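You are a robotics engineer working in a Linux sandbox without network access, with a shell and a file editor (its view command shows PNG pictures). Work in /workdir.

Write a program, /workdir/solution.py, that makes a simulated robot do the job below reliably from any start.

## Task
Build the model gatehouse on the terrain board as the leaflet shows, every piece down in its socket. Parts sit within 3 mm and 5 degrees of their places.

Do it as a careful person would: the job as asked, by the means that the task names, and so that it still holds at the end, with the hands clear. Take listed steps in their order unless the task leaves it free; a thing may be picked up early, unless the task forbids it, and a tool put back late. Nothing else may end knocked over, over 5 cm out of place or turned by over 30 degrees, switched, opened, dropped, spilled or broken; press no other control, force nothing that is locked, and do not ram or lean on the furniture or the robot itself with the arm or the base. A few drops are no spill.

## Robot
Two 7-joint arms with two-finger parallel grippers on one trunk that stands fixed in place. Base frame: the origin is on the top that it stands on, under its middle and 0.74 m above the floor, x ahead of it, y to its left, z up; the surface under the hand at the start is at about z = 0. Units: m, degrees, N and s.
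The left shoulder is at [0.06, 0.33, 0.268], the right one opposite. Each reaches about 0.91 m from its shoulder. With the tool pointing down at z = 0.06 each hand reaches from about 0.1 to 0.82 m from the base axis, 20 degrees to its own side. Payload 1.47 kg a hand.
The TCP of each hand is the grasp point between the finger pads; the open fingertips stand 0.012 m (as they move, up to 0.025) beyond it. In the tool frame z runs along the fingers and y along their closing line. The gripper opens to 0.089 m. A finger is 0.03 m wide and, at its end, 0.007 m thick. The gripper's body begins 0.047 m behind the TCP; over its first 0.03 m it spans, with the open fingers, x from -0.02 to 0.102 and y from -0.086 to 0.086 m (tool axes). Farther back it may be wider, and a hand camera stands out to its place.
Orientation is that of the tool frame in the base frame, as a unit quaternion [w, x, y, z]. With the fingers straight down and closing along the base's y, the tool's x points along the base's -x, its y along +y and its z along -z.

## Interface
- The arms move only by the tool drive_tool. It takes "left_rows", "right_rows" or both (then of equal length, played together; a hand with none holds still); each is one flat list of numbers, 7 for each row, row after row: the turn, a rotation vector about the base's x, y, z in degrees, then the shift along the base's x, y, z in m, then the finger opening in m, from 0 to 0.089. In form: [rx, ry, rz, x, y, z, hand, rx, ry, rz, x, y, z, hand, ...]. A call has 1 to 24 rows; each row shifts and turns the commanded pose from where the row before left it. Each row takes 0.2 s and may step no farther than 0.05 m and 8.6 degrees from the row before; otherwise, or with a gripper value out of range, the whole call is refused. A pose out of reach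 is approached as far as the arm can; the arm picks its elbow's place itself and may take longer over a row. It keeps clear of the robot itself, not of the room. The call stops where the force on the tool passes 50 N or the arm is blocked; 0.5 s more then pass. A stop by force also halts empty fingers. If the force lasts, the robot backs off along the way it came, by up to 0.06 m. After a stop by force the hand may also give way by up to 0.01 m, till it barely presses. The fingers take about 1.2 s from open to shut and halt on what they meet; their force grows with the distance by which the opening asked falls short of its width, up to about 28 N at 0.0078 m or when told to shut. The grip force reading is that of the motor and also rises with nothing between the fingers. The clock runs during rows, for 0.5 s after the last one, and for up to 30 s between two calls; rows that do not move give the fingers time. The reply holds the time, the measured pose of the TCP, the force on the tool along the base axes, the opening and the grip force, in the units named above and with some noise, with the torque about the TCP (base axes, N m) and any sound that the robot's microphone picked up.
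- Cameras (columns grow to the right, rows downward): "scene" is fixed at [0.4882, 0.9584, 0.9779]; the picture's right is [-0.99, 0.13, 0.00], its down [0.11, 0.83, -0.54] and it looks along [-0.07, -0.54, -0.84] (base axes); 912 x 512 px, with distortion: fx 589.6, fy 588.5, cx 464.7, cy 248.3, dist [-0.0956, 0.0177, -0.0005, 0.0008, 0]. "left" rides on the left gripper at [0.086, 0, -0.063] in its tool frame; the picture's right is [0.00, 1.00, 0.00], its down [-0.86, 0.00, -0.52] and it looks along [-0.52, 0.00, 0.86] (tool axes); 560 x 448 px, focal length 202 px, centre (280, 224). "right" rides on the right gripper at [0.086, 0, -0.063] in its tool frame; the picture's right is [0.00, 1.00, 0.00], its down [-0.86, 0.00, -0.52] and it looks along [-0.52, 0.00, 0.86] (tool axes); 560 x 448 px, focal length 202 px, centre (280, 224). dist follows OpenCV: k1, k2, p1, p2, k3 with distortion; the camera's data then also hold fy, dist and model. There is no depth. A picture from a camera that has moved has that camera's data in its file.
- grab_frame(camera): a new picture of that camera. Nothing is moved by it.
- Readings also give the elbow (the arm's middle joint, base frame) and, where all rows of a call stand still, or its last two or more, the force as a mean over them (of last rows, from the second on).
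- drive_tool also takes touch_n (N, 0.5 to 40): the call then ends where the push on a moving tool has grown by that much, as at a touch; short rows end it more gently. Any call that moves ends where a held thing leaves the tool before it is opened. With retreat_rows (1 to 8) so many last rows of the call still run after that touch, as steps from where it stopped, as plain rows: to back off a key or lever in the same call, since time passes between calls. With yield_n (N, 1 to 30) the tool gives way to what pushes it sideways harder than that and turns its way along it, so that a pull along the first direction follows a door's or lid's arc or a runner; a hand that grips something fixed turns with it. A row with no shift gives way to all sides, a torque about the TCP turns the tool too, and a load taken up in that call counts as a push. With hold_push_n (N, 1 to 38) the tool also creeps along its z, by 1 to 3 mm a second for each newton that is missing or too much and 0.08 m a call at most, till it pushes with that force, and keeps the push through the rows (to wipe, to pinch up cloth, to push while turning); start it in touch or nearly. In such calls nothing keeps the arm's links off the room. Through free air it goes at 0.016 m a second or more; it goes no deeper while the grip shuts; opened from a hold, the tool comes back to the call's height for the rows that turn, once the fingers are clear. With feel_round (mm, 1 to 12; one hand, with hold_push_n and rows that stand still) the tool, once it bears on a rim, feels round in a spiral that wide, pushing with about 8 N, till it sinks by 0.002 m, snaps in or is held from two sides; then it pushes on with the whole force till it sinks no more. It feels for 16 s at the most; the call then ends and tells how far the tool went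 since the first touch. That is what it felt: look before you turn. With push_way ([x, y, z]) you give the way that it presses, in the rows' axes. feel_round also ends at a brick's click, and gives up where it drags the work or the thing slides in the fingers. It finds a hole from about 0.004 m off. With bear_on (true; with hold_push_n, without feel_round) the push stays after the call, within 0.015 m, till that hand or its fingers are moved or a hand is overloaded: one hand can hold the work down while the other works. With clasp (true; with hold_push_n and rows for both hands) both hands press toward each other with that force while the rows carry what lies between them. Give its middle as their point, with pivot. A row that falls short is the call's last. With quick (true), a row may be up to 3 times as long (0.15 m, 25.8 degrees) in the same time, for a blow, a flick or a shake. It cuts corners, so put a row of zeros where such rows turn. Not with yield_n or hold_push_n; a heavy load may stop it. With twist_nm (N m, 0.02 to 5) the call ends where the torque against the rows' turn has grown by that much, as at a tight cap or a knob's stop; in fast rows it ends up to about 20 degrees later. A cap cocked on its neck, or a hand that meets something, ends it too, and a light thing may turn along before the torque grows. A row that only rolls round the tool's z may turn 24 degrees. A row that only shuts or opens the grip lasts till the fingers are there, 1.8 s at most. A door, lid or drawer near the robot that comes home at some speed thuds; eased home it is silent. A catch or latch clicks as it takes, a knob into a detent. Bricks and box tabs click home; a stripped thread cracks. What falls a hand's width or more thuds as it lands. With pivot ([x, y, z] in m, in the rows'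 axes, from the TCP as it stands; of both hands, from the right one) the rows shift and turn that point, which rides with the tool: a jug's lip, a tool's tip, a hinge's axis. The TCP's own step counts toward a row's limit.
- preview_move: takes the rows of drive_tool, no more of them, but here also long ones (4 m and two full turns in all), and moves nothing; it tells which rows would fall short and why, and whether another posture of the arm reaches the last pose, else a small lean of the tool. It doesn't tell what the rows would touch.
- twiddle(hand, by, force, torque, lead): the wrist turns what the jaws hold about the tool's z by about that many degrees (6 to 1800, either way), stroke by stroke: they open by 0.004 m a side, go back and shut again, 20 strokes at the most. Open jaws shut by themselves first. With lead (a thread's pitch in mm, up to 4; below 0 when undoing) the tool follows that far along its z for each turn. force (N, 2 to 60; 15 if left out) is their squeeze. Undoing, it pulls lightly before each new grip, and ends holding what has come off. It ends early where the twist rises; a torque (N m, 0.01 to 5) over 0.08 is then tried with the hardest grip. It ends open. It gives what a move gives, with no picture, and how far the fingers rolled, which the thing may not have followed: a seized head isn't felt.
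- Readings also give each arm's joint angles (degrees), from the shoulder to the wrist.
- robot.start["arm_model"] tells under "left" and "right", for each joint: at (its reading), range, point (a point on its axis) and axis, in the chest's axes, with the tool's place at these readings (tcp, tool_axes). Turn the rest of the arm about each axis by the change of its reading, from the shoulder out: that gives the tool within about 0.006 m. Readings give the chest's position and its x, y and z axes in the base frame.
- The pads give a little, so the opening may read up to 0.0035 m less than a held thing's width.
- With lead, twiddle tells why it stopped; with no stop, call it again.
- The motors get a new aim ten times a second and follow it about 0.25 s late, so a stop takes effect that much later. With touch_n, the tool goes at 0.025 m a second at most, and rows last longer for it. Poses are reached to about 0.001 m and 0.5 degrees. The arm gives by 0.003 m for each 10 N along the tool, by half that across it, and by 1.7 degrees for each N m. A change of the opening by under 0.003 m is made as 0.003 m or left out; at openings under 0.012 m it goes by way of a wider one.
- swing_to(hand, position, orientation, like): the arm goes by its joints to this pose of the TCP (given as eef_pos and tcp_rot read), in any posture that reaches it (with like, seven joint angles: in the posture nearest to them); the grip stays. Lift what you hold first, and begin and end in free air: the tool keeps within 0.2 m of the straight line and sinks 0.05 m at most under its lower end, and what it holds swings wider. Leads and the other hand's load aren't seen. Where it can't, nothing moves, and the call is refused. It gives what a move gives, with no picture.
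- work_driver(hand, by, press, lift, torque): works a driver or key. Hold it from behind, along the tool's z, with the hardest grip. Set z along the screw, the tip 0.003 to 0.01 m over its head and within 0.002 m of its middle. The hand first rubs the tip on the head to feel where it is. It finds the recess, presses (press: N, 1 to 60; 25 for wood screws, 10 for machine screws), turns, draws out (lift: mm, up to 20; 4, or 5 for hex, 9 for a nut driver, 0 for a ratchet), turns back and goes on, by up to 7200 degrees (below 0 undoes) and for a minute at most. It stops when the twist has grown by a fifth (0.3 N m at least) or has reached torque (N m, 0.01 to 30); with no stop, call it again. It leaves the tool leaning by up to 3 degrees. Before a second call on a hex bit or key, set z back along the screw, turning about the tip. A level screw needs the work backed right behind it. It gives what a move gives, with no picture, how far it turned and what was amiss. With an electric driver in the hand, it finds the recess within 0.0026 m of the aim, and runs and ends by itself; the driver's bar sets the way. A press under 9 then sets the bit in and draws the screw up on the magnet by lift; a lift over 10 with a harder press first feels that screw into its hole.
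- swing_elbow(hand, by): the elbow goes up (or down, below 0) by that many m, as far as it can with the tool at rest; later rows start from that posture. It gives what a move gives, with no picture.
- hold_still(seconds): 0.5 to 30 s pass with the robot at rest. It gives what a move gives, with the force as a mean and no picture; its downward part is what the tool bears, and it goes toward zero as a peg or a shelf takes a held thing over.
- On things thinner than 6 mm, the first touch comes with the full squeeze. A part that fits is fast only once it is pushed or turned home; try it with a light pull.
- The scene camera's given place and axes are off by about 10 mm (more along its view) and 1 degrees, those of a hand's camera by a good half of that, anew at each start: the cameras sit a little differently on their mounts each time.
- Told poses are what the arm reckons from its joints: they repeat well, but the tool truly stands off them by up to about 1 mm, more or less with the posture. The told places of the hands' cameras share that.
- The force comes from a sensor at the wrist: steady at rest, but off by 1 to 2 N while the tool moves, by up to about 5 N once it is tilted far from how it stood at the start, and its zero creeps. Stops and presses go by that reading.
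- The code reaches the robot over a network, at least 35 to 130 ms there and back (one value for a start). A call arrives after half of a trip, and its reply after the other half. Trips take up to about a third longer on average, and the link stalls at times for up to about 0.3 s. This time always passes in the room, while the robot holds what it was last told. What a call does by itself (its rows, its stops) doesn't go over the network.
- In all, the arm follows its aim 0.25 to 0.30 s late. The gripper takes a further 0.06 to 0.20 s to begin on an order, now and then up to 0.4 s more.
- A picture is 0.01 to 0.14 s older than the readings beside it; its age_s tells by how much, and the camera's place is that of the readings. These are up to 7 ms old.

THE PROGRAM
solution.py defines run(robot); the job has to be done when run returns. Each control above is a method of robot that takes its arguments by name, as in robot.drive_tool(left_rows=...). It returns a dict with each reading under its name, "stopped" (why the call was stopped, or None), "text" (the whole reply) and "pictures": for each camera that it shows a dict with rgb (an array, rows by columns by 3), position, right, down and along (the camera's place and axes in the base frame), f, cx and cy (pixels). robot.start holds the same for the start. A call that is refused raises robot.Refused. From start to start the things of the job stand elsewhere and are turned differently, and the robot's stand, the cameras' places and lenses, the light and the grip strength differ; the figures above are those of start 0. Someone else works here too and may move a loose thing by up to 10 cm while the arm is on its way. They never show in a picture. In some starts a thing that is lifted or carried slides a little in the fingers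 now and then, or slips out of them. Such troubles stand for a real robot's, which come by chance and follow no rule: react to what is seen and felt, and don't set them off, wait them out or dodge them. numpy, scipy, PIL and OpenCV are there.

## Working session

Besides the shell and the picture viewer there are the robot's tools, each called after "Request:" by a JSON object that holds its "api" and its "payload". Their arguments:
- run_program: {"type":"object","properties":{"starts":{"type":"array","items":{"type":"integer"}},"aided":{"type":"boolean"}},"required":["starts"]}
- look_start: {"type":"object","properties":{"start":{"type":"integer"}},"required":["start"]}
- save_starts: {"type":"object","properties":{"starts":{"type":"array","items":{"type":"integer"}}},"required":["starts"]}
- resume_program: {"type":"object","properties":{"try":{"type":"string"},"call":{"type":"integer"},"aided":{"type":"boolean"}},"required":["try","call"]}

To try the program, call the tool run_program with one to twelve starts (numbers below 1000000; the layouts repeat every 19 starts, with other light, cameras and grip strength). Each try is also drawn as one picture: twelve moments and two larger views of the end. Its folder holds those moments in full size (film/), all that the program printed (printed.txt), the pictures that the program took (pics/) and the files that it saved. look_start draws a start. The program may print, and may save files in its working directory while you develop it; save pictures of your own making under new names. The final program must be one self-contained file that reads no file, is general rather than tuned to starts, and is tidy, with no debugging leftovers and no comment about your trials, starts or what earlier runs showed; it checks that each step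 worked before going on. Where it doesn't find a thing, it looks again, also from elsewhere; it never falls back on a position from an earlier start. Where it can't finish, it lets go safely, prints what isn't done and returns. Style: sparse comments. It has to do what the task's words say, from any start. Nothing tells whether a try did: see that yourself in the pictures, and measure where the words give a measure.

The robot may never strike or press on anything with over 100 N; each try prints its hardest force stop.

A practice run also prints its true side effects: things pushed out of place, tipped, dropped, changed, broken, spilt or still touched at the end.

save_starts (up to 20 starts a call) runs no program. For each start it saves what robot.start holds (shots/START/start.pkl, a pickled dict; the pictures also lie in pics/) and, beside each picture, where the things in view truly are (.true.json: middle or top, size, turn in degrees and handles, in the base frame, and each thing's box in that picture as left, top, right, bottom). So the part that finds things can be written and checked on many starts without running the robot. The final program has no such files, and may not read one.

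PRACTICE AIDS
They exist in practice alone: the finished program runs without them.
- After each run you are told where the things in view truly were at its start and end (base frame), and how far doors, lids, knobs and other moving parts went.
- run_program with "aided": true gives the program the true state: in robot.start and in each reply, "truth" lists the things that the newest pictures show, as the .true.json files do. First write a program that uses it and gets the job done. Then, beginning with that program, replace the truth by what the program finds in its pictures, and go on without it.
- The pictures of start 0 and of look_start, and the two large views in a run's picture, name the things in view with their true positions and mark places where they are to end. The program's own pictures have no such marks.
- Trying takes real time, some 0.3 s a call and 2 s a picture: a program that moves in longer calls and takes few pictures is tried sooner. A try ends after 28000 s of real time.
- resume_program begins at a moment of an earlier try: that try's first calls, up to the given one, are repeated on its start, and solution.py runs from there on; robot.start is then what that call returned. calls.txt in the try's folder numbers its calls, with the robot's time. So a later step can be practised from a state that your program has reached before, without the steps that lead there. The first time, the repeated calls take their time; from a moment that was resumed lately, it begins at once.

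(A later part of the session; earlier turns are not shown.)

View /workdir/v/a.png

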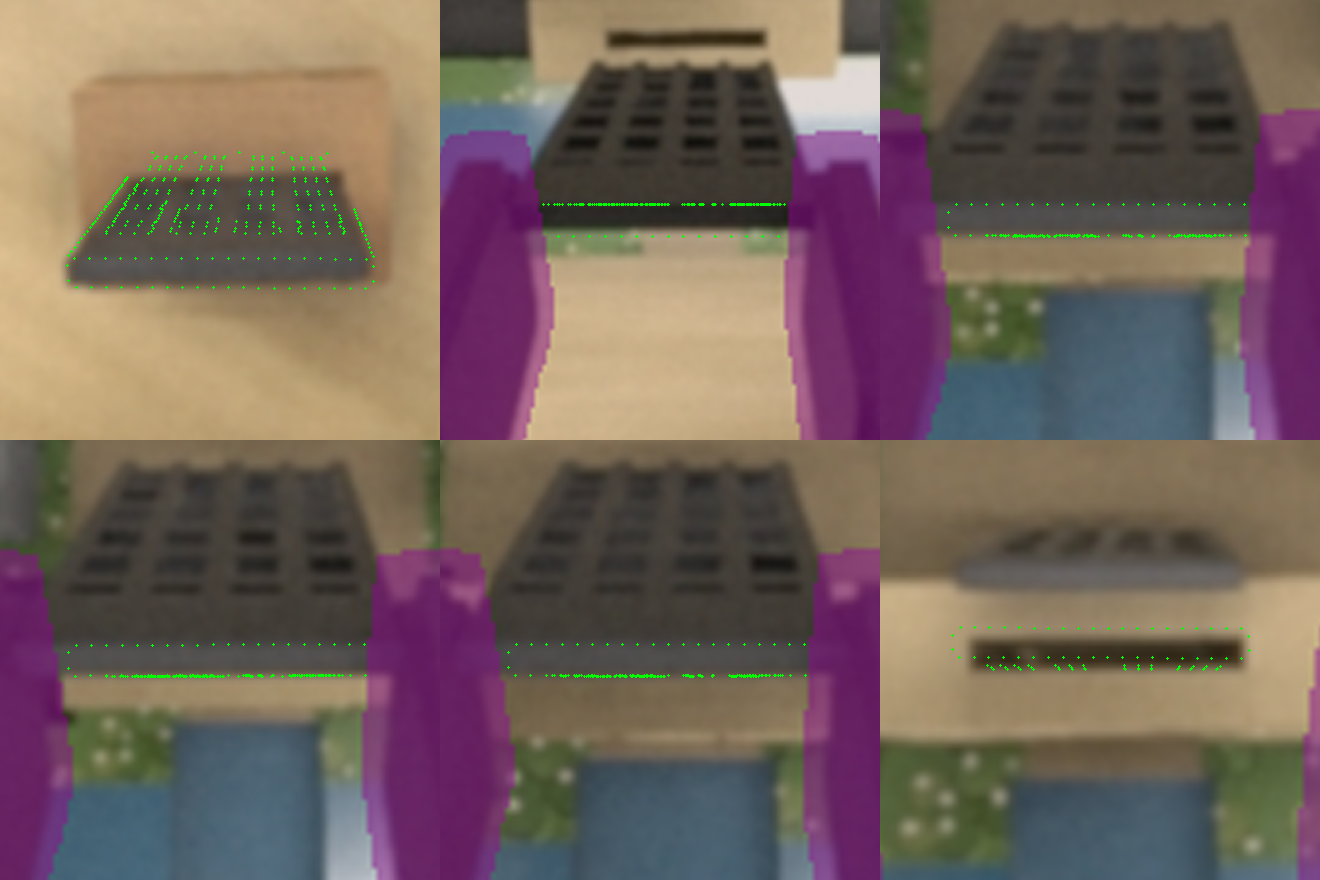

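```bash
cd /workdir && wc -l src/* && cat src/a_head.py src/c_kit.py src/d_vision.py
```

```text
   173 src/a_head.py
   126 src/b_arm.py
   159 src/c_kit.py
   263 src/d_vision.py
   182 src/e_motion.py
   550 src/f_survey.py
   196 src/g_plan.py
   355 src/h_build.py
  2004 total
"""Builds the model gatehouse: looks the table over, then picks, places and checks piece by piece."""
import itertools
from collections import Counter, namedtuple
from contextlib import suppress
from functools import cached_property, lru_cache

import cv2
import numpy as np
from scipy import ndimage
from scipy.optimize import least_squares
from scipy.sparse.csgraph import dijkstra
from scipy.spatial import ConvexHull
from scipy.spatial.transform import Rotation

HANDS = ('left', 'right')
OTHER = {'left': 'right', 'right': 'left'}
MM = 0.001
DEG = np.pi / 180
UP = np.array([0.0, 0.0, 1.0])
TOOL_DOWN = np.diag([-1.0, 1.0, -1.0])
WIDE_OPEN = 0.089


class Trouble(Exception):
    """A step did not go as planned."""


class Stuck(Exception):
    """The work cannot go on."""


# ---------------------------------------------------------------- geometry

def rot(axis, angle):
    angle = np.asarray(angle, float)
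    i, j = (axis + 1) % 3, (axis + 2) % 3
    R = np.zeros(angle.shape + (3, 3))
    R[..., axis, axis] = 1
    R[..., i, i] = R[..., j, j] = np.cos(angle)
    R[..., j, i] = np.sin(angle)
    R[..., i, j] = -R[..., j, i]
    return R


def pose(p=(0, 0, 0), R=np.eye(3)):
    p, R = np.asarray(p, float), np.asarray(R, float)
    T = np.zeros(np.broadcast_shapes(p.shape[:-1], R.shape[:-2]) + (4, 4))
    T[..., :3, :3], T[..., :3, 3], T[..., 3, 3] = R, p, 1
    return T


def inverse(T):
    return np.linalg.inv(T)


def apply(T, points):
    return points @ T[:3, :3].T + T[:3, 3]


def raised(T, by):
    return pose((0, 0, by)) @ T


def backed(T, by):
    return T @ pose((0, 0, -by))


def twist(step):
    return pose(step[3:], Rotation.from_rotvec(step[:3]).as_matrix())


def turn_between(A, B):
    return Rotation.from_matrix(B[..., :3, :3] @ np.swapaxes(A[..., :3, :3], -1, -2)).as_rotvec()


def apart(A, B):
    return length(A[:3, 3] - B[:3, 3]), length(turn_between(A, B))


def between(A, B, share):
    return pose(A[:3, 3] + share * (B - A)[:3, 3], Rotation.from_rotvec(share * turn_between(A, B)).as_matrix() @ A[:3, :3])


def level(T):
    """The pose with its tilt taken out."""
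    return pose(T[:3, 3], rot(2, np.arctan2(T[1, 0] - T[0, 1], T[0, 0] + T[1, 1])))


def wrap(angle):
    return (angle + np.pi) % (2 * np.pi) - np.pi


def length(v):
    return np.sqrt(np.einsum('...i,...i', v, v))


def unit(v):
    return v / np.maximum(length(v), 1e-12)[..., None]


def grid(xs, ys, z=0.0):
    return np.stack(np.broadcast_arrays(*np.meshgrid(xs, ys, indexing='ij'), z), -1)


def outside(offset, half):
    """Signed distance from a box, given the offset from its middle."""
    out = np.abs(offset) - half
    return length(np.maximum(out, 0)) + np.minimum(out.max(-1), 0)


class Solid:
    """Boxes with rounded edges; a box of no size is a ball. The first axis of frames lists alternatives."""

    def __init__(self, frames, halves, pads=0.0):
        self.frames = frames if frames.ndim == 4 else frames[None]
        count = self.frames.shape[1]
        self.halves, self.pads = np.broadcast_to(halves, (count, 3)), np.broadcast_to(pads, count)

    @classmethod
    def boxes(cls, lo, hi, pad=0.0):
        lo, hi = np.atleast_2d(lo, hi)
        return cls(pose((lo + hi) / 2), np.abs(hi - lo) / 2, pad)

    @classmethod
    def rounded(cls, rows):
        """From rows of two opposite corners and the radius of the edges, in mm."""
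        lo, hi, pad = np.hsplit(np.array(rows) * MM, [3, 6])
        return cls.boxes(lo + pad, hi - pad, pad[:, 0])

    @classmethod
    def rod(cls, a, b, radius):
        return cls(pose(np.linspace(a, b, int(length(np.subtract(a, b)) / radius) + 2)), 0.0, radius)

    @classmethod
    def join(cls, solids):
        count, = np.broadcast_shapes(*(len(s.frames) for s in solids))
        return cls(np.concatenate([np.broadcast_to(s.frames, (count,) + s.frames.shape[1:]) for s in solids], 1),
                   np.vstack([s.halves for s in solids]), np.hstack([s.pads for s in solids]))

    def __add__(self, other):
        return Solid.join([self, other])

    def at(self, T):
        return Solid(T[..., None, :, :] @ self.frames, self.halves, self.pads)

    def grown(self, by):
        return Solid(self.frames, self.halves, self.pads + by)

    def gap(self, other, enough=0.03):
        """Least distance to the other solid for each alternative, never overrated and capped at enough."""
        count, = np.broadcast_shapes(len(self.frames), len(other.frames))
        if len(self.frames) > 300:
            return np.hstack([Solid(frames, self.halves, self.pads).gap(other, enough)
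                              for frames in np.array_split(self.frames, count // 200 + 1)])
        here, there = self.frames[..., :3, 3], other.frames[..., :3, 3]
        square = (here ** 2).sum(-1)[:, :, None] + (there ** 2).sum(-1)[:, None] - 2 * here @ there.swapaxes(1, 2)
        span = (length(self.halves) + self.pads)[:, None] + length(other.halves) + other.pads + enough
        n, i, j = np.nonzero(square < span ** 2)
        A, B = self.frames[n % len(self.frames), i], other.frames[n % len(other.frames), j]
        a, b, pads, way = self.halves[i], other.halves[j], self.pads[i] + other.pads[j], B[:, :3, 3] - A[:, :3, 3]
        in_a, in_b = (np.einsum('nk,nkl->nl', way, F[:, :3, :3]) for F in (A, B))
        gap = np.maximum(outside(in_a, a) - length(b), outside(in_b, b) - length(a))
        k = np.flatnonzero((gap - pads < enough) & a.any(1) & b.any(1))
        R = A[k, :3, :3].swapaxes(1, 2) @ B[k, :3, :3]
        own, theirs = np.broadcast_to(np.eye(3), R.shape), R.swapaxes(1, 2)
        axes = unit(np.hstack([own, theirs, np.cross(own[:, :, None], theirs[:, None]).reshape(-1, 9, 3) + 1e-9]))
        split = np.abs(axes @ in_a[k, :, None]) - np.abs(axes) @ a[k, :, None] - np.abs(axes @ R) @ b[k, :, None]
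        gap[k] = np.maximum(gap[k], split.max(1)[:, 0])
        least = np.full(count, enough)
        np.minimum.at(least, n, gap - pads)
        return least


# ---------------------------------------------------------------- the kit (sizes in mm)

def box(sx, sy, z0, z1, colour, x=0, y=0):
    return [(x - sx / 2, y - sy / 2, z0, x + sx / 2, y + sy / 2, z1, colour)]


def foot(sx, sy, top, colour, x=0, chamfer=1.2):
    return box(sx - 2 * chamfer, sy - 2 * chamfer, 0, chamfer, colour, x) + box(sx, sy, chamfer, top, colour, x)


def pierced(boxes, holes):
    """The boxes with upright holes (width, depth, x, y) cut through them."""
    for sx, sy, x, y in holes:
        rest = []
        for x0, y0, z0, x1, y1, z1, colour in boxes:
            a, b = np.clip([x - sx / 2, x + sx / 2], x0, x1)
            c, d = np.clip([y - sy / 2, y + sy / 2], y0, y1)
            around = [(x0, y0, a, y1), (b, y0, x1, y1), (a, y0, b, c), (a, d, b, y1)]
            rest += [(p, q, z0, r, s, z1, colour) for p, q, r, s in (around if a < b and c < d else [(x0, y0, x1, y1)])
                     if p < r and q < s]
        boxes = rest
    return boxes


class Shape:
    """A thing made of boxes that stands on z = 0 and looks the same in so many turns about z."""

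    def __init__(self, name, solid, paint=(), turns=2):
        self.name = name
        self.turns = pose(R=rot(2, np.arange(turns) * 2 * np.pi / turns))
        boxes = list(solid) + list(paint)
        self.lo, self.hi = (np.array([b[k:k + 3] for b in boxes], float) * MM for k in (0, 3))
        self.colours = np.array([list(COLOURS).index(b[6]) for b in boxes])
        self.body_colours = np.unique(self.colours[:len(solid)])
        lo, hi = self.lo[:len(solid)], self.hi[:len(solid)]
        self.solid, self.bounds = Solid.boxes(lo, hi), Solid.boxes(lo.min(0), hi.max(0))
        self.size, self.middle = hi.max(0) - lo.min(0), (lo.min(0) + hi.max(0)) / 2
        self.radius = length(self.size) / 2
        self.corners = np.array([c for ends in zip(lo, hi) for c in itertools.product(*zip(*ends))])
        share = (hi - lo).prod(1) / (hi - lo).prod(1).sum()
        self.balance = share @ (lo + hi) / 2
        random = np.random.default_rng(0)
        k = random.choice(len(lo), 200 if self.radius > 0.1 else 60, p=share)
        self.inner = lo[k] + (hi - lo)[k] * random.uniform(0.07, 0.93, (len(k), 3))

    @cached_property
    def edges(self):
        """Points along the outer edges, shuffled, and the edges' directions there."""
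        points, axes, eye = [], [], np.eye(3)
        for (lo, hi), axis in itertools.product(zip(self.lo, self.hi), range(3)):
            count = round((hi - lo)[axis] / max(2 * MM, self.radius / 50))
            spans = list(zip(lo, hi))
            spans[axis] = lo[axis] + (np.arange(count) + 0.5) / max(count, 1) * (hi - lo)[axis]
            points += itertools.product(*spans)
            axes += [axis] * (4 * count)
        points, axes = np.array(points), np.array(axes)
        beside = [points + (a * eye[axes - 1] + b * eye[axes - 2]) * 0.04 * MM for a in (-1, 1) for b in (-1, 1)]
        filled = sum(((p[:, None] >= self.lo) & (p[:, None] <= self.hi)).all(2).any(1) for p in beside)
        sharp = np.random.default_rng(0).permutation(np.flatnonzero(filled == 1))
        return points[sharp], eye[axes[sharp]]

    @cached_property
    def rests(self):
        """The ways it can lie steadily on a flat top, upright first, each with its middle over the origin."""
        faces, downs = ConvexHull(self.corners).equations, []
        heights = -faces @ np.r_[self.balance, 1]
        for k in np.argsort(heights - (faces[:, 2] < -0.999)):
            down = faces[k, :3]
            ring = self.balance + heights[k] * (down + 0.11 * np.cross(down, np.vstack([np.eye(3), -np.eye(3)])))
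            steady = (ring @ faces[:, :3].T + faces[:, 3]).max() < 1e-6
            if steady and all((self.turns[:, :3, :3] @ down @ other).max() < np.cos(12 * DEG) for other in downs):
                downs.append(down)
        tips = [pose(R=Rotation.align_vectors([-UP], [down])[0].as_matrix()) for down in downs]
        return [pose((*-apply(T, self.middle)[:2], -apply(T, self.corners)[:, 2].min())) @ T for T in tips]

    def cast(self, origin, rays):
        """How far along each ray it is first hit, and on which box."""
        scale = (1 / np.where(np.abs(rays) < 1e-9, 1e-9, rays)).T.astype(np.float32)
        a, b = (scale[:, :, None] * (ends - origin).T[:, None].astype(np.float32) for ends in (self.lo, self.hi))
        enter, leave = np.minimum(a, b).max(0), np.maximum(a, b).min(0)
        enter[(enter > leave) | (enter < 0)] = np.inf
        return enter.min(1), enter.argmin(1)


class Thing:
    def __init__(self, shape, T):
        self.shape, self.T = shape, T

    @property
    def middle(self):
        return apply(self.T, self.shape.middle)

    @property
    def bounds(self):
        return self.shape.bounds.at(self.T)

    def off(self, T):
        """Distance and angle from a pose, whichever way round it stands."""
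        return min((apart(self.T, T @ turn) for turn in self.shape.turns), key=lambda off: off[1])


def storey(colour, top, windows):
    solid = (foot(40, 40, 7, colour) + box(52, 52, 7, top - 7, colour)
             + pierced(box(52, 52, top - 7, top, colour), [(41.2, 41.2, 0, 0)]))
    paint = [b for at, wide, z0, z1 in windows
             for b in box(wide, 52.3, z0, z1, 'black', x=at) + box(52.3, wide, z0, z1, 'black', y=at)]
    return Shape(f'{colour} storey', solid, paint, turns=4)


# Brightness, redness and yellowness (logarithms, against the table top), each with its spread.
COLOURS = {'wood': ((-0.05, 0, 0), (0.3, 0.05, 0.09)), 'beige': ((-0.28, 0.015, 0.02), (0.37, 0.045, 0.08)),
           'grey': ((-0.52, -0.14, -0.3), (0.4, 0.04, 0.07)), 'red': ((-0.85, 0.62, -0.14), (0.4, 0.13, 0.11)),
           'brown': ((-0.9, 0.17, 0.02), (0.36, 0.055, 0.14)), 'tan': ((-0.68, 0.14, 0.06), (0.36, 0.05, 0.11)),
           'yellow': ((-0.45, 0.08, 0.58), (0.4, 0.08, 0.22)), 'blue': ((-0.45, -0.44, -0.53), (0.4, 0.16, 0.16)),
           'black': ((-1.28, -0.06, -0.18), (0.4, 0.08, 0.14)), 'green': ((-0.48, -0.35, 0.18), (0.4, 0.1, 0.2)),
           'sand': ((-0.22, -0.01, -0.06), (0.32, 0.05, 0.09)), 'white': ((0.05, -0.16, -0.29), (0.35, 0.06, 0.09))}

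GREY = storey('grey', 57, [(0, 3, 18, 41)])
BEIGE = storey('beige', 47, [(-10, 6.5, 17.5, 33), (10, 6.5, 17.5, 33)])
BATTLEMENT = Shape('battlement', foot(40, 40, 7, 'grey') + box(57, 57, 7, 9, 'grey')
                   + pierced(box(57, 57, 9, 20, 'grey'), [(15.2, 15.2, 0, 0)])
                   + pierced(box(57, 57, 20, 29, 'grey'), [(47, 47, 0, 0), (10.5, 57, -11.25, 0), (10.5, 57, 11.25, 0),
                                                           (57, 10.5, 0, -11.25), (57, 10.5, 0, 11.25)]), turns=4)
ROOF = Shape('roof', foot(40, 40, 7, 'red') + box(57, 57, 7, 18, 'red')
             + [b for i in range(8) for b in box(51.5 - 6.3 * i, 51.5 - 6.3 * i, 18 + 5 * i, 23 + 5 * i, 'red')], turns=4)
WALL = Shape('curtain wall', foot(16, 74, 46, 'grey')
             + [b for y in (-31.5, -10.5, 10.5, 31.5) for b in box(16, 11, 46, 54, 'grey', y=y)])
ARCH = Shape('gate arch', pierced(box(78, 22, 47, 69, 'beige'), [(41.2, 5.2, 0, 0)])
             + [b for s in (-1, 1) for b in box(22.8, 22, 7, 47, 'beige', x=27.6 * s) + foot(14, 16, 7, 'beige', x=30 * s)])
PORTCULLIS = Shape('portcullis', box(40, 4, 67, 80, 'black')
                   + [b for i in range(5) for b in box(2.7, 4, 0, 67, 'black', x=9.25 * (i - 2))]
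                   + [b for i in range(6) for b in box(39.7, 4, 4.9 + 11.1 * i, 7.3 + 11.1 * i, 'black')])
BANNER = Shape('banner', foot(14, 14, 14, 'brown') + box(3.5, 3.5, 14, 78, 'brown') + box(26, 5, 38, 70, 'yellow')
               + box(29.5, 5, 70, 73, 'brown'), box(7.5, 5.3, 38, 70, 'blue'))
CHEST = Shape('chest', foot(34, 22, 22, 'brown', chamfer=2) + box(32.4, 20, 22, 27.3, 'brown'),
              [b for x in (-11, 0, 11) for b in box(2.5, 22.3, 9, 22, 'yellow', x=x) + box(2.5, 20.3, 22, 27.6, 'yellow', x=x)])
BRIDGE = Shape('bridge', foot(40, 64, 5.7, 'brown') + [b for x in (-18, 18) for b in box(4, 64, 5.7, 17, 'brown', x=x)])
BLOCK = Shape('slotted block', box(60, 40, 0, 4, 'tan') + pierced(box(60, 40, 4, 24, 'tan'), [(42, 5, 0, 0)]))
IN_BLOCK = pose((0, 0, 4 * MM))
LEAFLET = Shape('leaflet', box(420, 1, 0, 292, 'white'), turns=1)
LEAFLET_LEAN = pose((0, -0.0965, 0), rot(0, -25 * DEG))
LEAFLET_STAND = Solid.rounded([(-210, 0, 0, 210, 100, 265, 0)]).at(inverse(LEAFLET_LEAN))

BOARD_TOP = 22
SOCKETS = [(35.2, 23.2, 0, 65), (41.2, 65.2, 0, -62)] + [
    socket for s in (-1, 1) for socket in ((17.2, 75.2, 68 * s, 58), (41.2, 41.2, 68 * s, -10), (15.2, 17.2, 30 * s, -10))]
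BOARD = Shape('board', box(254, 214, 0, 14, 'black') + pierced(box(250, 210, 14, BOARD_TOP, 'green'), SOCKETS),
              box(41.2, 65.2, 14, 18, 'blue', y=-62)
              + pierced(box(250, 34, 22, 22.1, 'blue', y=-63) + box(100, 96.5, 22, 22.1, 'sand', y=48.25)
                        + box(36, 105, 22, 22.1, 'sand', y=-52.5), SOCKETS), turns=1)

# The leaflet's steps: each piece, its place on the board (seen from the moat) and how deep it goes in.
Step = namedtuple('Step', 'shape place depth')
STEPS = [Step(shape, pose(np.array(place) * MM), depth * MM) for shape, place, depth in [
    (CHEST, (0, 65, 14), 8), (WALL, (-68, 58, 14), 8), (WALL, (68, 58, 14), 8),
    (ARCH, (0, -10, 15), 7), (PORTCULLIS, (0, -10, 22), 62),
    (GREY, (-68, -10, 15), 7), (GREY, (68, -10, 15), 7), (BEIGE, (-68, -10, 65), 7), (BEIGE, (68, -10, 65), 7),
    (BATTLEMENT, (-68, -10, 105), 7), (BEIGE, (68, -10, 105), 7),
    (BANNER, (-68, -10, 114), 11), (ROOF, (68, -10, 145), 7), (BRIDGE, (0, -62, 18), 4)]]
# ---------------------------------------------------------------- seeing

TABLE_RGB = np.array([180.0, 150.0, 104.0])
DIRECTIONS = 8
KERNEL = np.ones((5, 5), np.uint8)
BALL = unit(np.array([p for p in itertools.product((-1.0, 0, 1), repeat=3) if any(p)]))


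def tint(rgb):
    r, g, b = np.moveaxis(np.log(rgb + 6.0) - np.log(TABLE_RGB + 6), -1, 0)
    return np.stack([(r + g + b) / 3, r - g, g - b], -1)


def likeness_table():
    tints = tint(np.stack(np.meshgrid(*[np.arange(2, 256, 4)] * 3, indexing='ij'), -1).reshape(-1, 3))
    grain = 0.012 * np.exp(-tints[:, :1])
    miss = [(((tints - mean) / np.hypot(spread, grain)) ** 2).sum(1) for mean, spread in COLOURS.values()]
    return (1 / (1 + (np.array(miss) / 7) ** 3)).astype(np.float32)


LIKENESS = likeness_table()


def camera_pose(picture):
    axes = np.transpose([picture[k] for k in ('right', 'down', 'along')])
    return pose(picture['position'], Rotation.from_matrix(axes).as_matrix())


class Camera:
    def __init__(self):
        self.fix, self.slack = np.eye(4), 0.007
        self.wood = TABLE_RGB


class View:
    """One picture of a hand's camera, free of colour cast, with the robot masked out."""

    def __init__(self, picture, camera, tool, own, robot):
        self.camera, self.told, self.tool = camera, camera_pose(picture), tool
        self.focal, self.centre = picture['f'], np.array([picture['cx'], picture['cy']]) - 0.5
        rgb = picture['rgb']
        self.depth = self.depth_of(robot, rgb.shape[:2])
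        self.depth = np.where(np.isinf(self.depth_of(own.at(tool), rgb.shape[:2])), self.depth, self.finger_depth())
        self.depth[:3] = self.depth[-3:] = self.depth[:, :3] = self.depth[:, -3:] = 0
        self.free = np.isinf(self.depth)
        rgb = cv2.GaussianBlur(rgb.astype(np.float32), (0, 0), 0.6)
        pixels = rgb[self.free][::7]
        bright, red, yellow = tint(pixels).T
        wood = (bright > -0.7) & (np.abs(red) < 0.15) & (np.abs(yellow - 0.05) < 0.2)
        if wood.sum() > 2000:
            camera.wood = np.median(pixels[wood], 0)
        self.rgb = rgb * (TABLE_RGB / camera.wood).astype(np.float32)
        self.codes = (np.clip(self.rgb, 0, 255).astype(np.int32) >> 2) @ np.array([4096, 64, 1], np.int32)

    @property
    def T(self):
        return self.told @ self.camera.fix

    def depth_of(self, robot, size):
        """How far each pixel sees before the robot may be in the way."""
        depth = np.full(size, np.inf, np.float32)
        hulls = [apply(F, np.sign(BALL) * half + BALL * pad * 1.1)
                 for F, half, pad in zip(inverse(self.T) @ robot.frames[0], robot.halves, robot.pads)]
        for points in sorted(hulls, key=lambda points: -points[:, 2].min()):
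            if points[:, 2].max() > 0.01:
                uv = points[:, :2] / np.maximum(points[:, 2:], 0.01) * self.focal + self.centre
                cv2.fillConvexPoly(depth, cv2.convexHull(uv.round().astype(np.int32)), max(points[:, 2].min(), 0))
        return np.where(cv2.erode(np.isinf(depth).astype(np.uint8), KERNEL), np.inf, cv2.erode(depth, KERNEL))

    def finger_depth(self):
        """For each row, how far it is to the side of the fingers that faces the camera."""
        x, _, z = (inverse(self.tool) @ self.T)[:3]
        slopes = (np.arange(len(self.depth))[:, None] - self.centre[1]) / self.focal
        depth = (x[3] - 0.016) / np.maximum(-x[2] - slopes * x[1], 0.1)
        return (depth * (z[3] + depth * (z[2] + slopes * z[1]) > -0.038)).astype(np.float32)

    def project(self, points):
        T = self.T
        seen = (points - T[:3, 3]) @ T[:3, :3]
        return np.where(seen[..., 2:] > 0.01, seen[..., :2] / np.maximum(seen[..., 2:], 0.01) * self.focal + self.centre, -9)

    def pixel(self, points):
        """Row and column of each point, and whether it lies in the picture and before the robot."""
        uv, T = np.clip(self.project(points) + 0.5, 0, np.subtract(self.free.shape[::-1], 1)).astype(np.int32), self.T
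        pixel = uv[..., 1], uv[..., 0]
        return pixel, np.abs(points @ T[:3, 2] - T[:3, 3] @ T[:3, 2]) < self.depth[pixel]

    def shows(self, points, things=()):
        seen, eye = self.pixel(points)[1], self.T[:3, 3]
        rays = points - eye
        for thing in things:
            k = np.flatnonzero(seen & (length(np.cross(unit(rays), thing.middle - eye)) < thing.shape.radius))
            if len(k):
                hit = thing.shape.cast(apply(inverse(thing.T), eye), rays[k] @ thing.T[:3, :3])[0]
                seen[k] = hit > 1 - 0.5 * MM / length(rays[k])
        return seen

    def like(self, colour):
        return LIKENESS[list(COLOURS).index(colour)][self.codes]

    def normals(self, points, tangents):
        along = unit(self.project(points + tangents * 1e-4) - self.project(points))
        return along[:, ::-1] * [-1, 1]

    @cached_property
    def edge_maps(self):
        """For each direction, how clear an edge across it runs near each pixel."""
        level = cv2.blur(self.rgb.mean(2), (5, 5)) + 25
        gx, gy = (cv2.Sobel(self.rgb, -1, *d) / (8 * level[..., None]) for d in ((1, 0), (0, 1)))
        a, b = (cv2.GaussianBlur(m.mean(2), (0, 0), 0.7) for m in (gx * gx - gy * gy, 2 * gx * gy))
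        power = np.hypot(a, b) + 1e-9
        maps = []
        for angle in np.arange(DIRECTIONS) * 2 * np.pi / DIRECTIONS:
            aligned = np.maximum(a * np.cos(angle) + b * np.sin(angle), 0) / power
            clear = cv2.GaussianBlur((power / (power + 0.025 ** 2) * aligned ** 3).astype(np.float32), (0, 0), 0.8)
            maps.append((clear * 255).astype(np.uint8))
        return np.array(maps)

    @cached_property
    def clutter(self):
        """How unlike the bare table each pixel is, by its colour or by the edges round it."""
        edges = cv2.GaussianBlur(np.where(self.free, self.edge_maps.max(0), 0).astype(np.float32), (0, 0), 3) / 255
        return np.maximum(1 - self.like('wood'), np.clip(4 * edges - 0.4, 0, 1))

    def nearest_edges(self, uv, normals, reach):
        """Offset along each normal to the clearest edge within reach pixels, and its contrast."""
        steps = np.arange(-reach - 1.5, reach + 1.6, 0.5)
        line = uv[:, None] + steps[:, None] * normals[:, None]
        profile = sum(cv2.remap(self.rgb, (line + side * normals[:, None, ::-1] * [-1, 1]).astype(np.float32), None,
                                cv2.INTER_CUBIC, borderMode=cv2.BORDER_REPLICATE) for side in (-1, 0, 1)) / 3
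        slope = length(profile[:, 2:] - profile[:, :-2]) / (1.7 * (profile.mean((1, 2))[:, None] + 25))
        before, at, after, steps = slope[:, :-2], slope[:, 1:-1], slope[:, 2:], steps[2:-2]
        worth = np.sqrt(at) * ((at > before) & (at >= after)) * np.exp(-(steps / reach) ** 2)
        k = np.arange(len(uv)), worth.argmax(1)
        fraction = (before[k] - after[k]) / np.minimum(2 * (before[k] - 2 * at[k] + after[k]), -1e-9)
        return steps[k[1]] + 0.5 * np.clip(fraction, -1, 1), np.where(worth[k] > 0, at[k], 0)


def visible_edges(view, thing, others=(), limit=None):
    points, tangents = (a[:limit] for a in thing.shape.edges)
    points, tangents = apply(thing.T, points), tangents @ thing.T[:3, :3].T
    seen = view.shows(points, [thing, *others])
    seen &= np.abs((unit(points - view.T[:3, 3]) * tangents).sum(1)) < 0.97
    return points[seen], tangents[seen]


def visible_faces(eye, thing):
    eye = apply(inverse(thing.T), eye)
    rays = thing.shape.inner - eye
    hit, k = thing.shape.cast(eye, rays)
    return apply(thing.T, eye + rays * np.minimum(hit, 1)[:, None]), thing.shape.colours[k]


def share_seen(view, thing, others):
    return view.shows(visible_faces(view.T[:3, 3], thing)[0], others).mean()


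def best_views(views, point, things=(), count=4):
    """The nearest views that show the surroundings of a point."""
    probes = point + BALL * [0.025, 0.025, 0.005]
    views = sorted(views, key=lambda view: length(view.T[:3, 3] - point))
    return list(itertools.islice((view for view in views if view.shows(probes, things).mean() > 0.7), count))


def search(shape, starts, offsets, views, others=()):
    """Tries each start pose at each offset; gives the best pose of each start, the likeliest first."""
    found = []
    for T in starts:
        thing, score = Thing(shape, T), np.zeros(len(offsets))
        for view in views:
            points, tangents = visible_edges(view, thing, others, 450 if shape.radius > 0.1 else 200)
            if len(points):
                normals = view.normals(points, tangents)
                way = np.round(np.arctan2(normals[:, 1], normals[:, 0]) / np.pi * DIRECTIONS).astype(int) % DIRECTIONS
                pixel, seen = view.pixel(points + offsets[:, None])
                score += np.where(seen, view.edge_maps[(way, *pixel)], 60).sum(1) / (255 * (len(points) + 3))
            points, colours = visible_faces(view.T[:3, 3], thing)
            pixel, seen = view.pixel(points + offsets[:, None])
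            seen &= view.shows(points, others) if others else True
            score += 0.7 * np.where(seen, LIKENESS[colours, view.codes[pixel]], 0.3).mean(1)
        found.append((score.max() / len(views), pose(offsets[score.argmax()]) @ T))
    return sorted(found, key=lambda f: -f[0])


def spun(rest, point, span=2 * np.pi, step=10 * DEG):
    return pose(point, rot(2, np.arange(0, span - 1e-6, step))) @ rest


def patch(span, step):
    steps = np.arange(-span, span + 1e-6, step)
    return grid(steps, steps).reshape(-1, 3)


def cube(span, step):
    return (patch(span, step)[:, None] + np.outer(np.arange(-span, span + 1e-6, step), UP)).reshape(-1, 3)


def align(things, views, others, pivot, spread, reaches=(5, 3, 2, 1.5)):
    """The motion that lays the things' edges on those in the views.

    spread is how far they may be off: degrees about and mm along the axes of the pivot."""
    spread = np.multiply(spread, [DEG] * 3 + [MM] * 3)
    edges = [[np.vstack(a) for a in zip(*(visible_edges(view, t, [o for o in (*things, *others) if o is not t])
                                          for t in things))] for view in views]
    total = np.zeros(6)
    for reach in reaches:
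        motion, rows = pivot @ twist(total) @ inverse(pivot), [np.zeros((0, 8))]
        for view, (points, tangents) in zip(views, edges):
            if len(points):
                points = apply(motion, points)
                uv, normals = view.project(points), view.normals(points, tangents @ motion[:3, :3].T)
                offset, contrast = view.nearest_edges(uv, normals, reach)
                pull = np.stack([((view.project(points + axis * 1e-5) - uv) * normals).sum(1) * 1e5
                                 for axis in pivot[:3, :3].T], 1)
                rows.append(np.column_stack([np.cross(apply(inverse(pivot), points), pull), pull, offset,
                                             contrast ** 2 / (contrast ** 2 + 0.03 ** 2)]))
        rows = np.vstack(rows)
        J, offset, trust, step = rows[:, :6] * spread, rows[:, 6], rows[:, 7], np.zeros(6)
        for tolerance in reach * np.array([1, 0.6, 0.4, 0.3, 0.3]):
            weight = trust / (1 + ((offset - J @ step) / tolerance) ** 2) ** 2 / tolerance ** 2 / 8
            step = np.linalg.solve((J.T * weight) @ J + np.eye(6), (J.T * weight) @ offset - total / (spread + 1e-12))
        total += step * spread
    return pivot @ twist(total) @ inverse(pivot)


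def settle(thing, views, others, spread=(0, 0, 10, 8, 8, 0), reaches=(5, 3, 2, 1.5)):
    """The thing where the views show it, by default shifted and turned on its level."""
    return Thing(thing.shape, align([thing], views, others, pose(thing.middle), spread, reaches) @ thing.T)


def evidence(thing, views, others=()):
    """How well the views bear a thing out, from 0 to 1, by its edges and its colours."""
    edge, colour = [np.zeros(12)], [np.zeros(2)]
    for view in views:
        points, tangents = visible_edges(view, thing, others)
        if len(points):
            offset, contrast = view.nearest_edges(view.project(points), view.normals(points, tangents), 2)
            pixel = view.focal / length(thing.middle - view.T[:3, 3]) * MM
            edge.append(contrast ** 2 / (contrast ** 2 + 0.02 ** 2) / (1 + (offset / np.hypot(0.7, 0.6 * pixel)) ** 4))
        points, colours = visible_faces(view.T[:3, 3], thing)
        colour.append(LIKENESS[colours, view.codes[view.pixel(points)[0]]][view.shows(points, others)])
    return np.hstack(edge).mean(), np.hstack(colour).mean()


def peaks(heat, spacing, floor, count):
    """Cells that top their surroundings, the highest first."""
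    tops = np.argwhere((heat == ndimage.maximum_filter(heat, spacing)) & (heat > floor))
    return [tuple(cell) for cell in tops[np.argsort(-heat[tuple(tops.T)])][:count]]


def on_plane(views, cells, measure, things=(), reach=1.3):
    """Mean of a measure of each view over the cells, nearer views counting more, and the weight behind it."""
    total, weight = np.zeros(cells.shape[:-1]), np.zeros(cells.shape[:-1])
    for view in views:
        distance = length(cells - view.T[:3, 3])
        near = distance < reach
        pixel = view.pixel(cells[near])[0]
        share = view.shows(cells[near], things) * view.free[pixel] * (view.focal / distance[near] / 600) ** 2
        total[near] += share * measure(view)[pixel]
        weight[near] += share
    return total / (weight + 1e-9), weight
```

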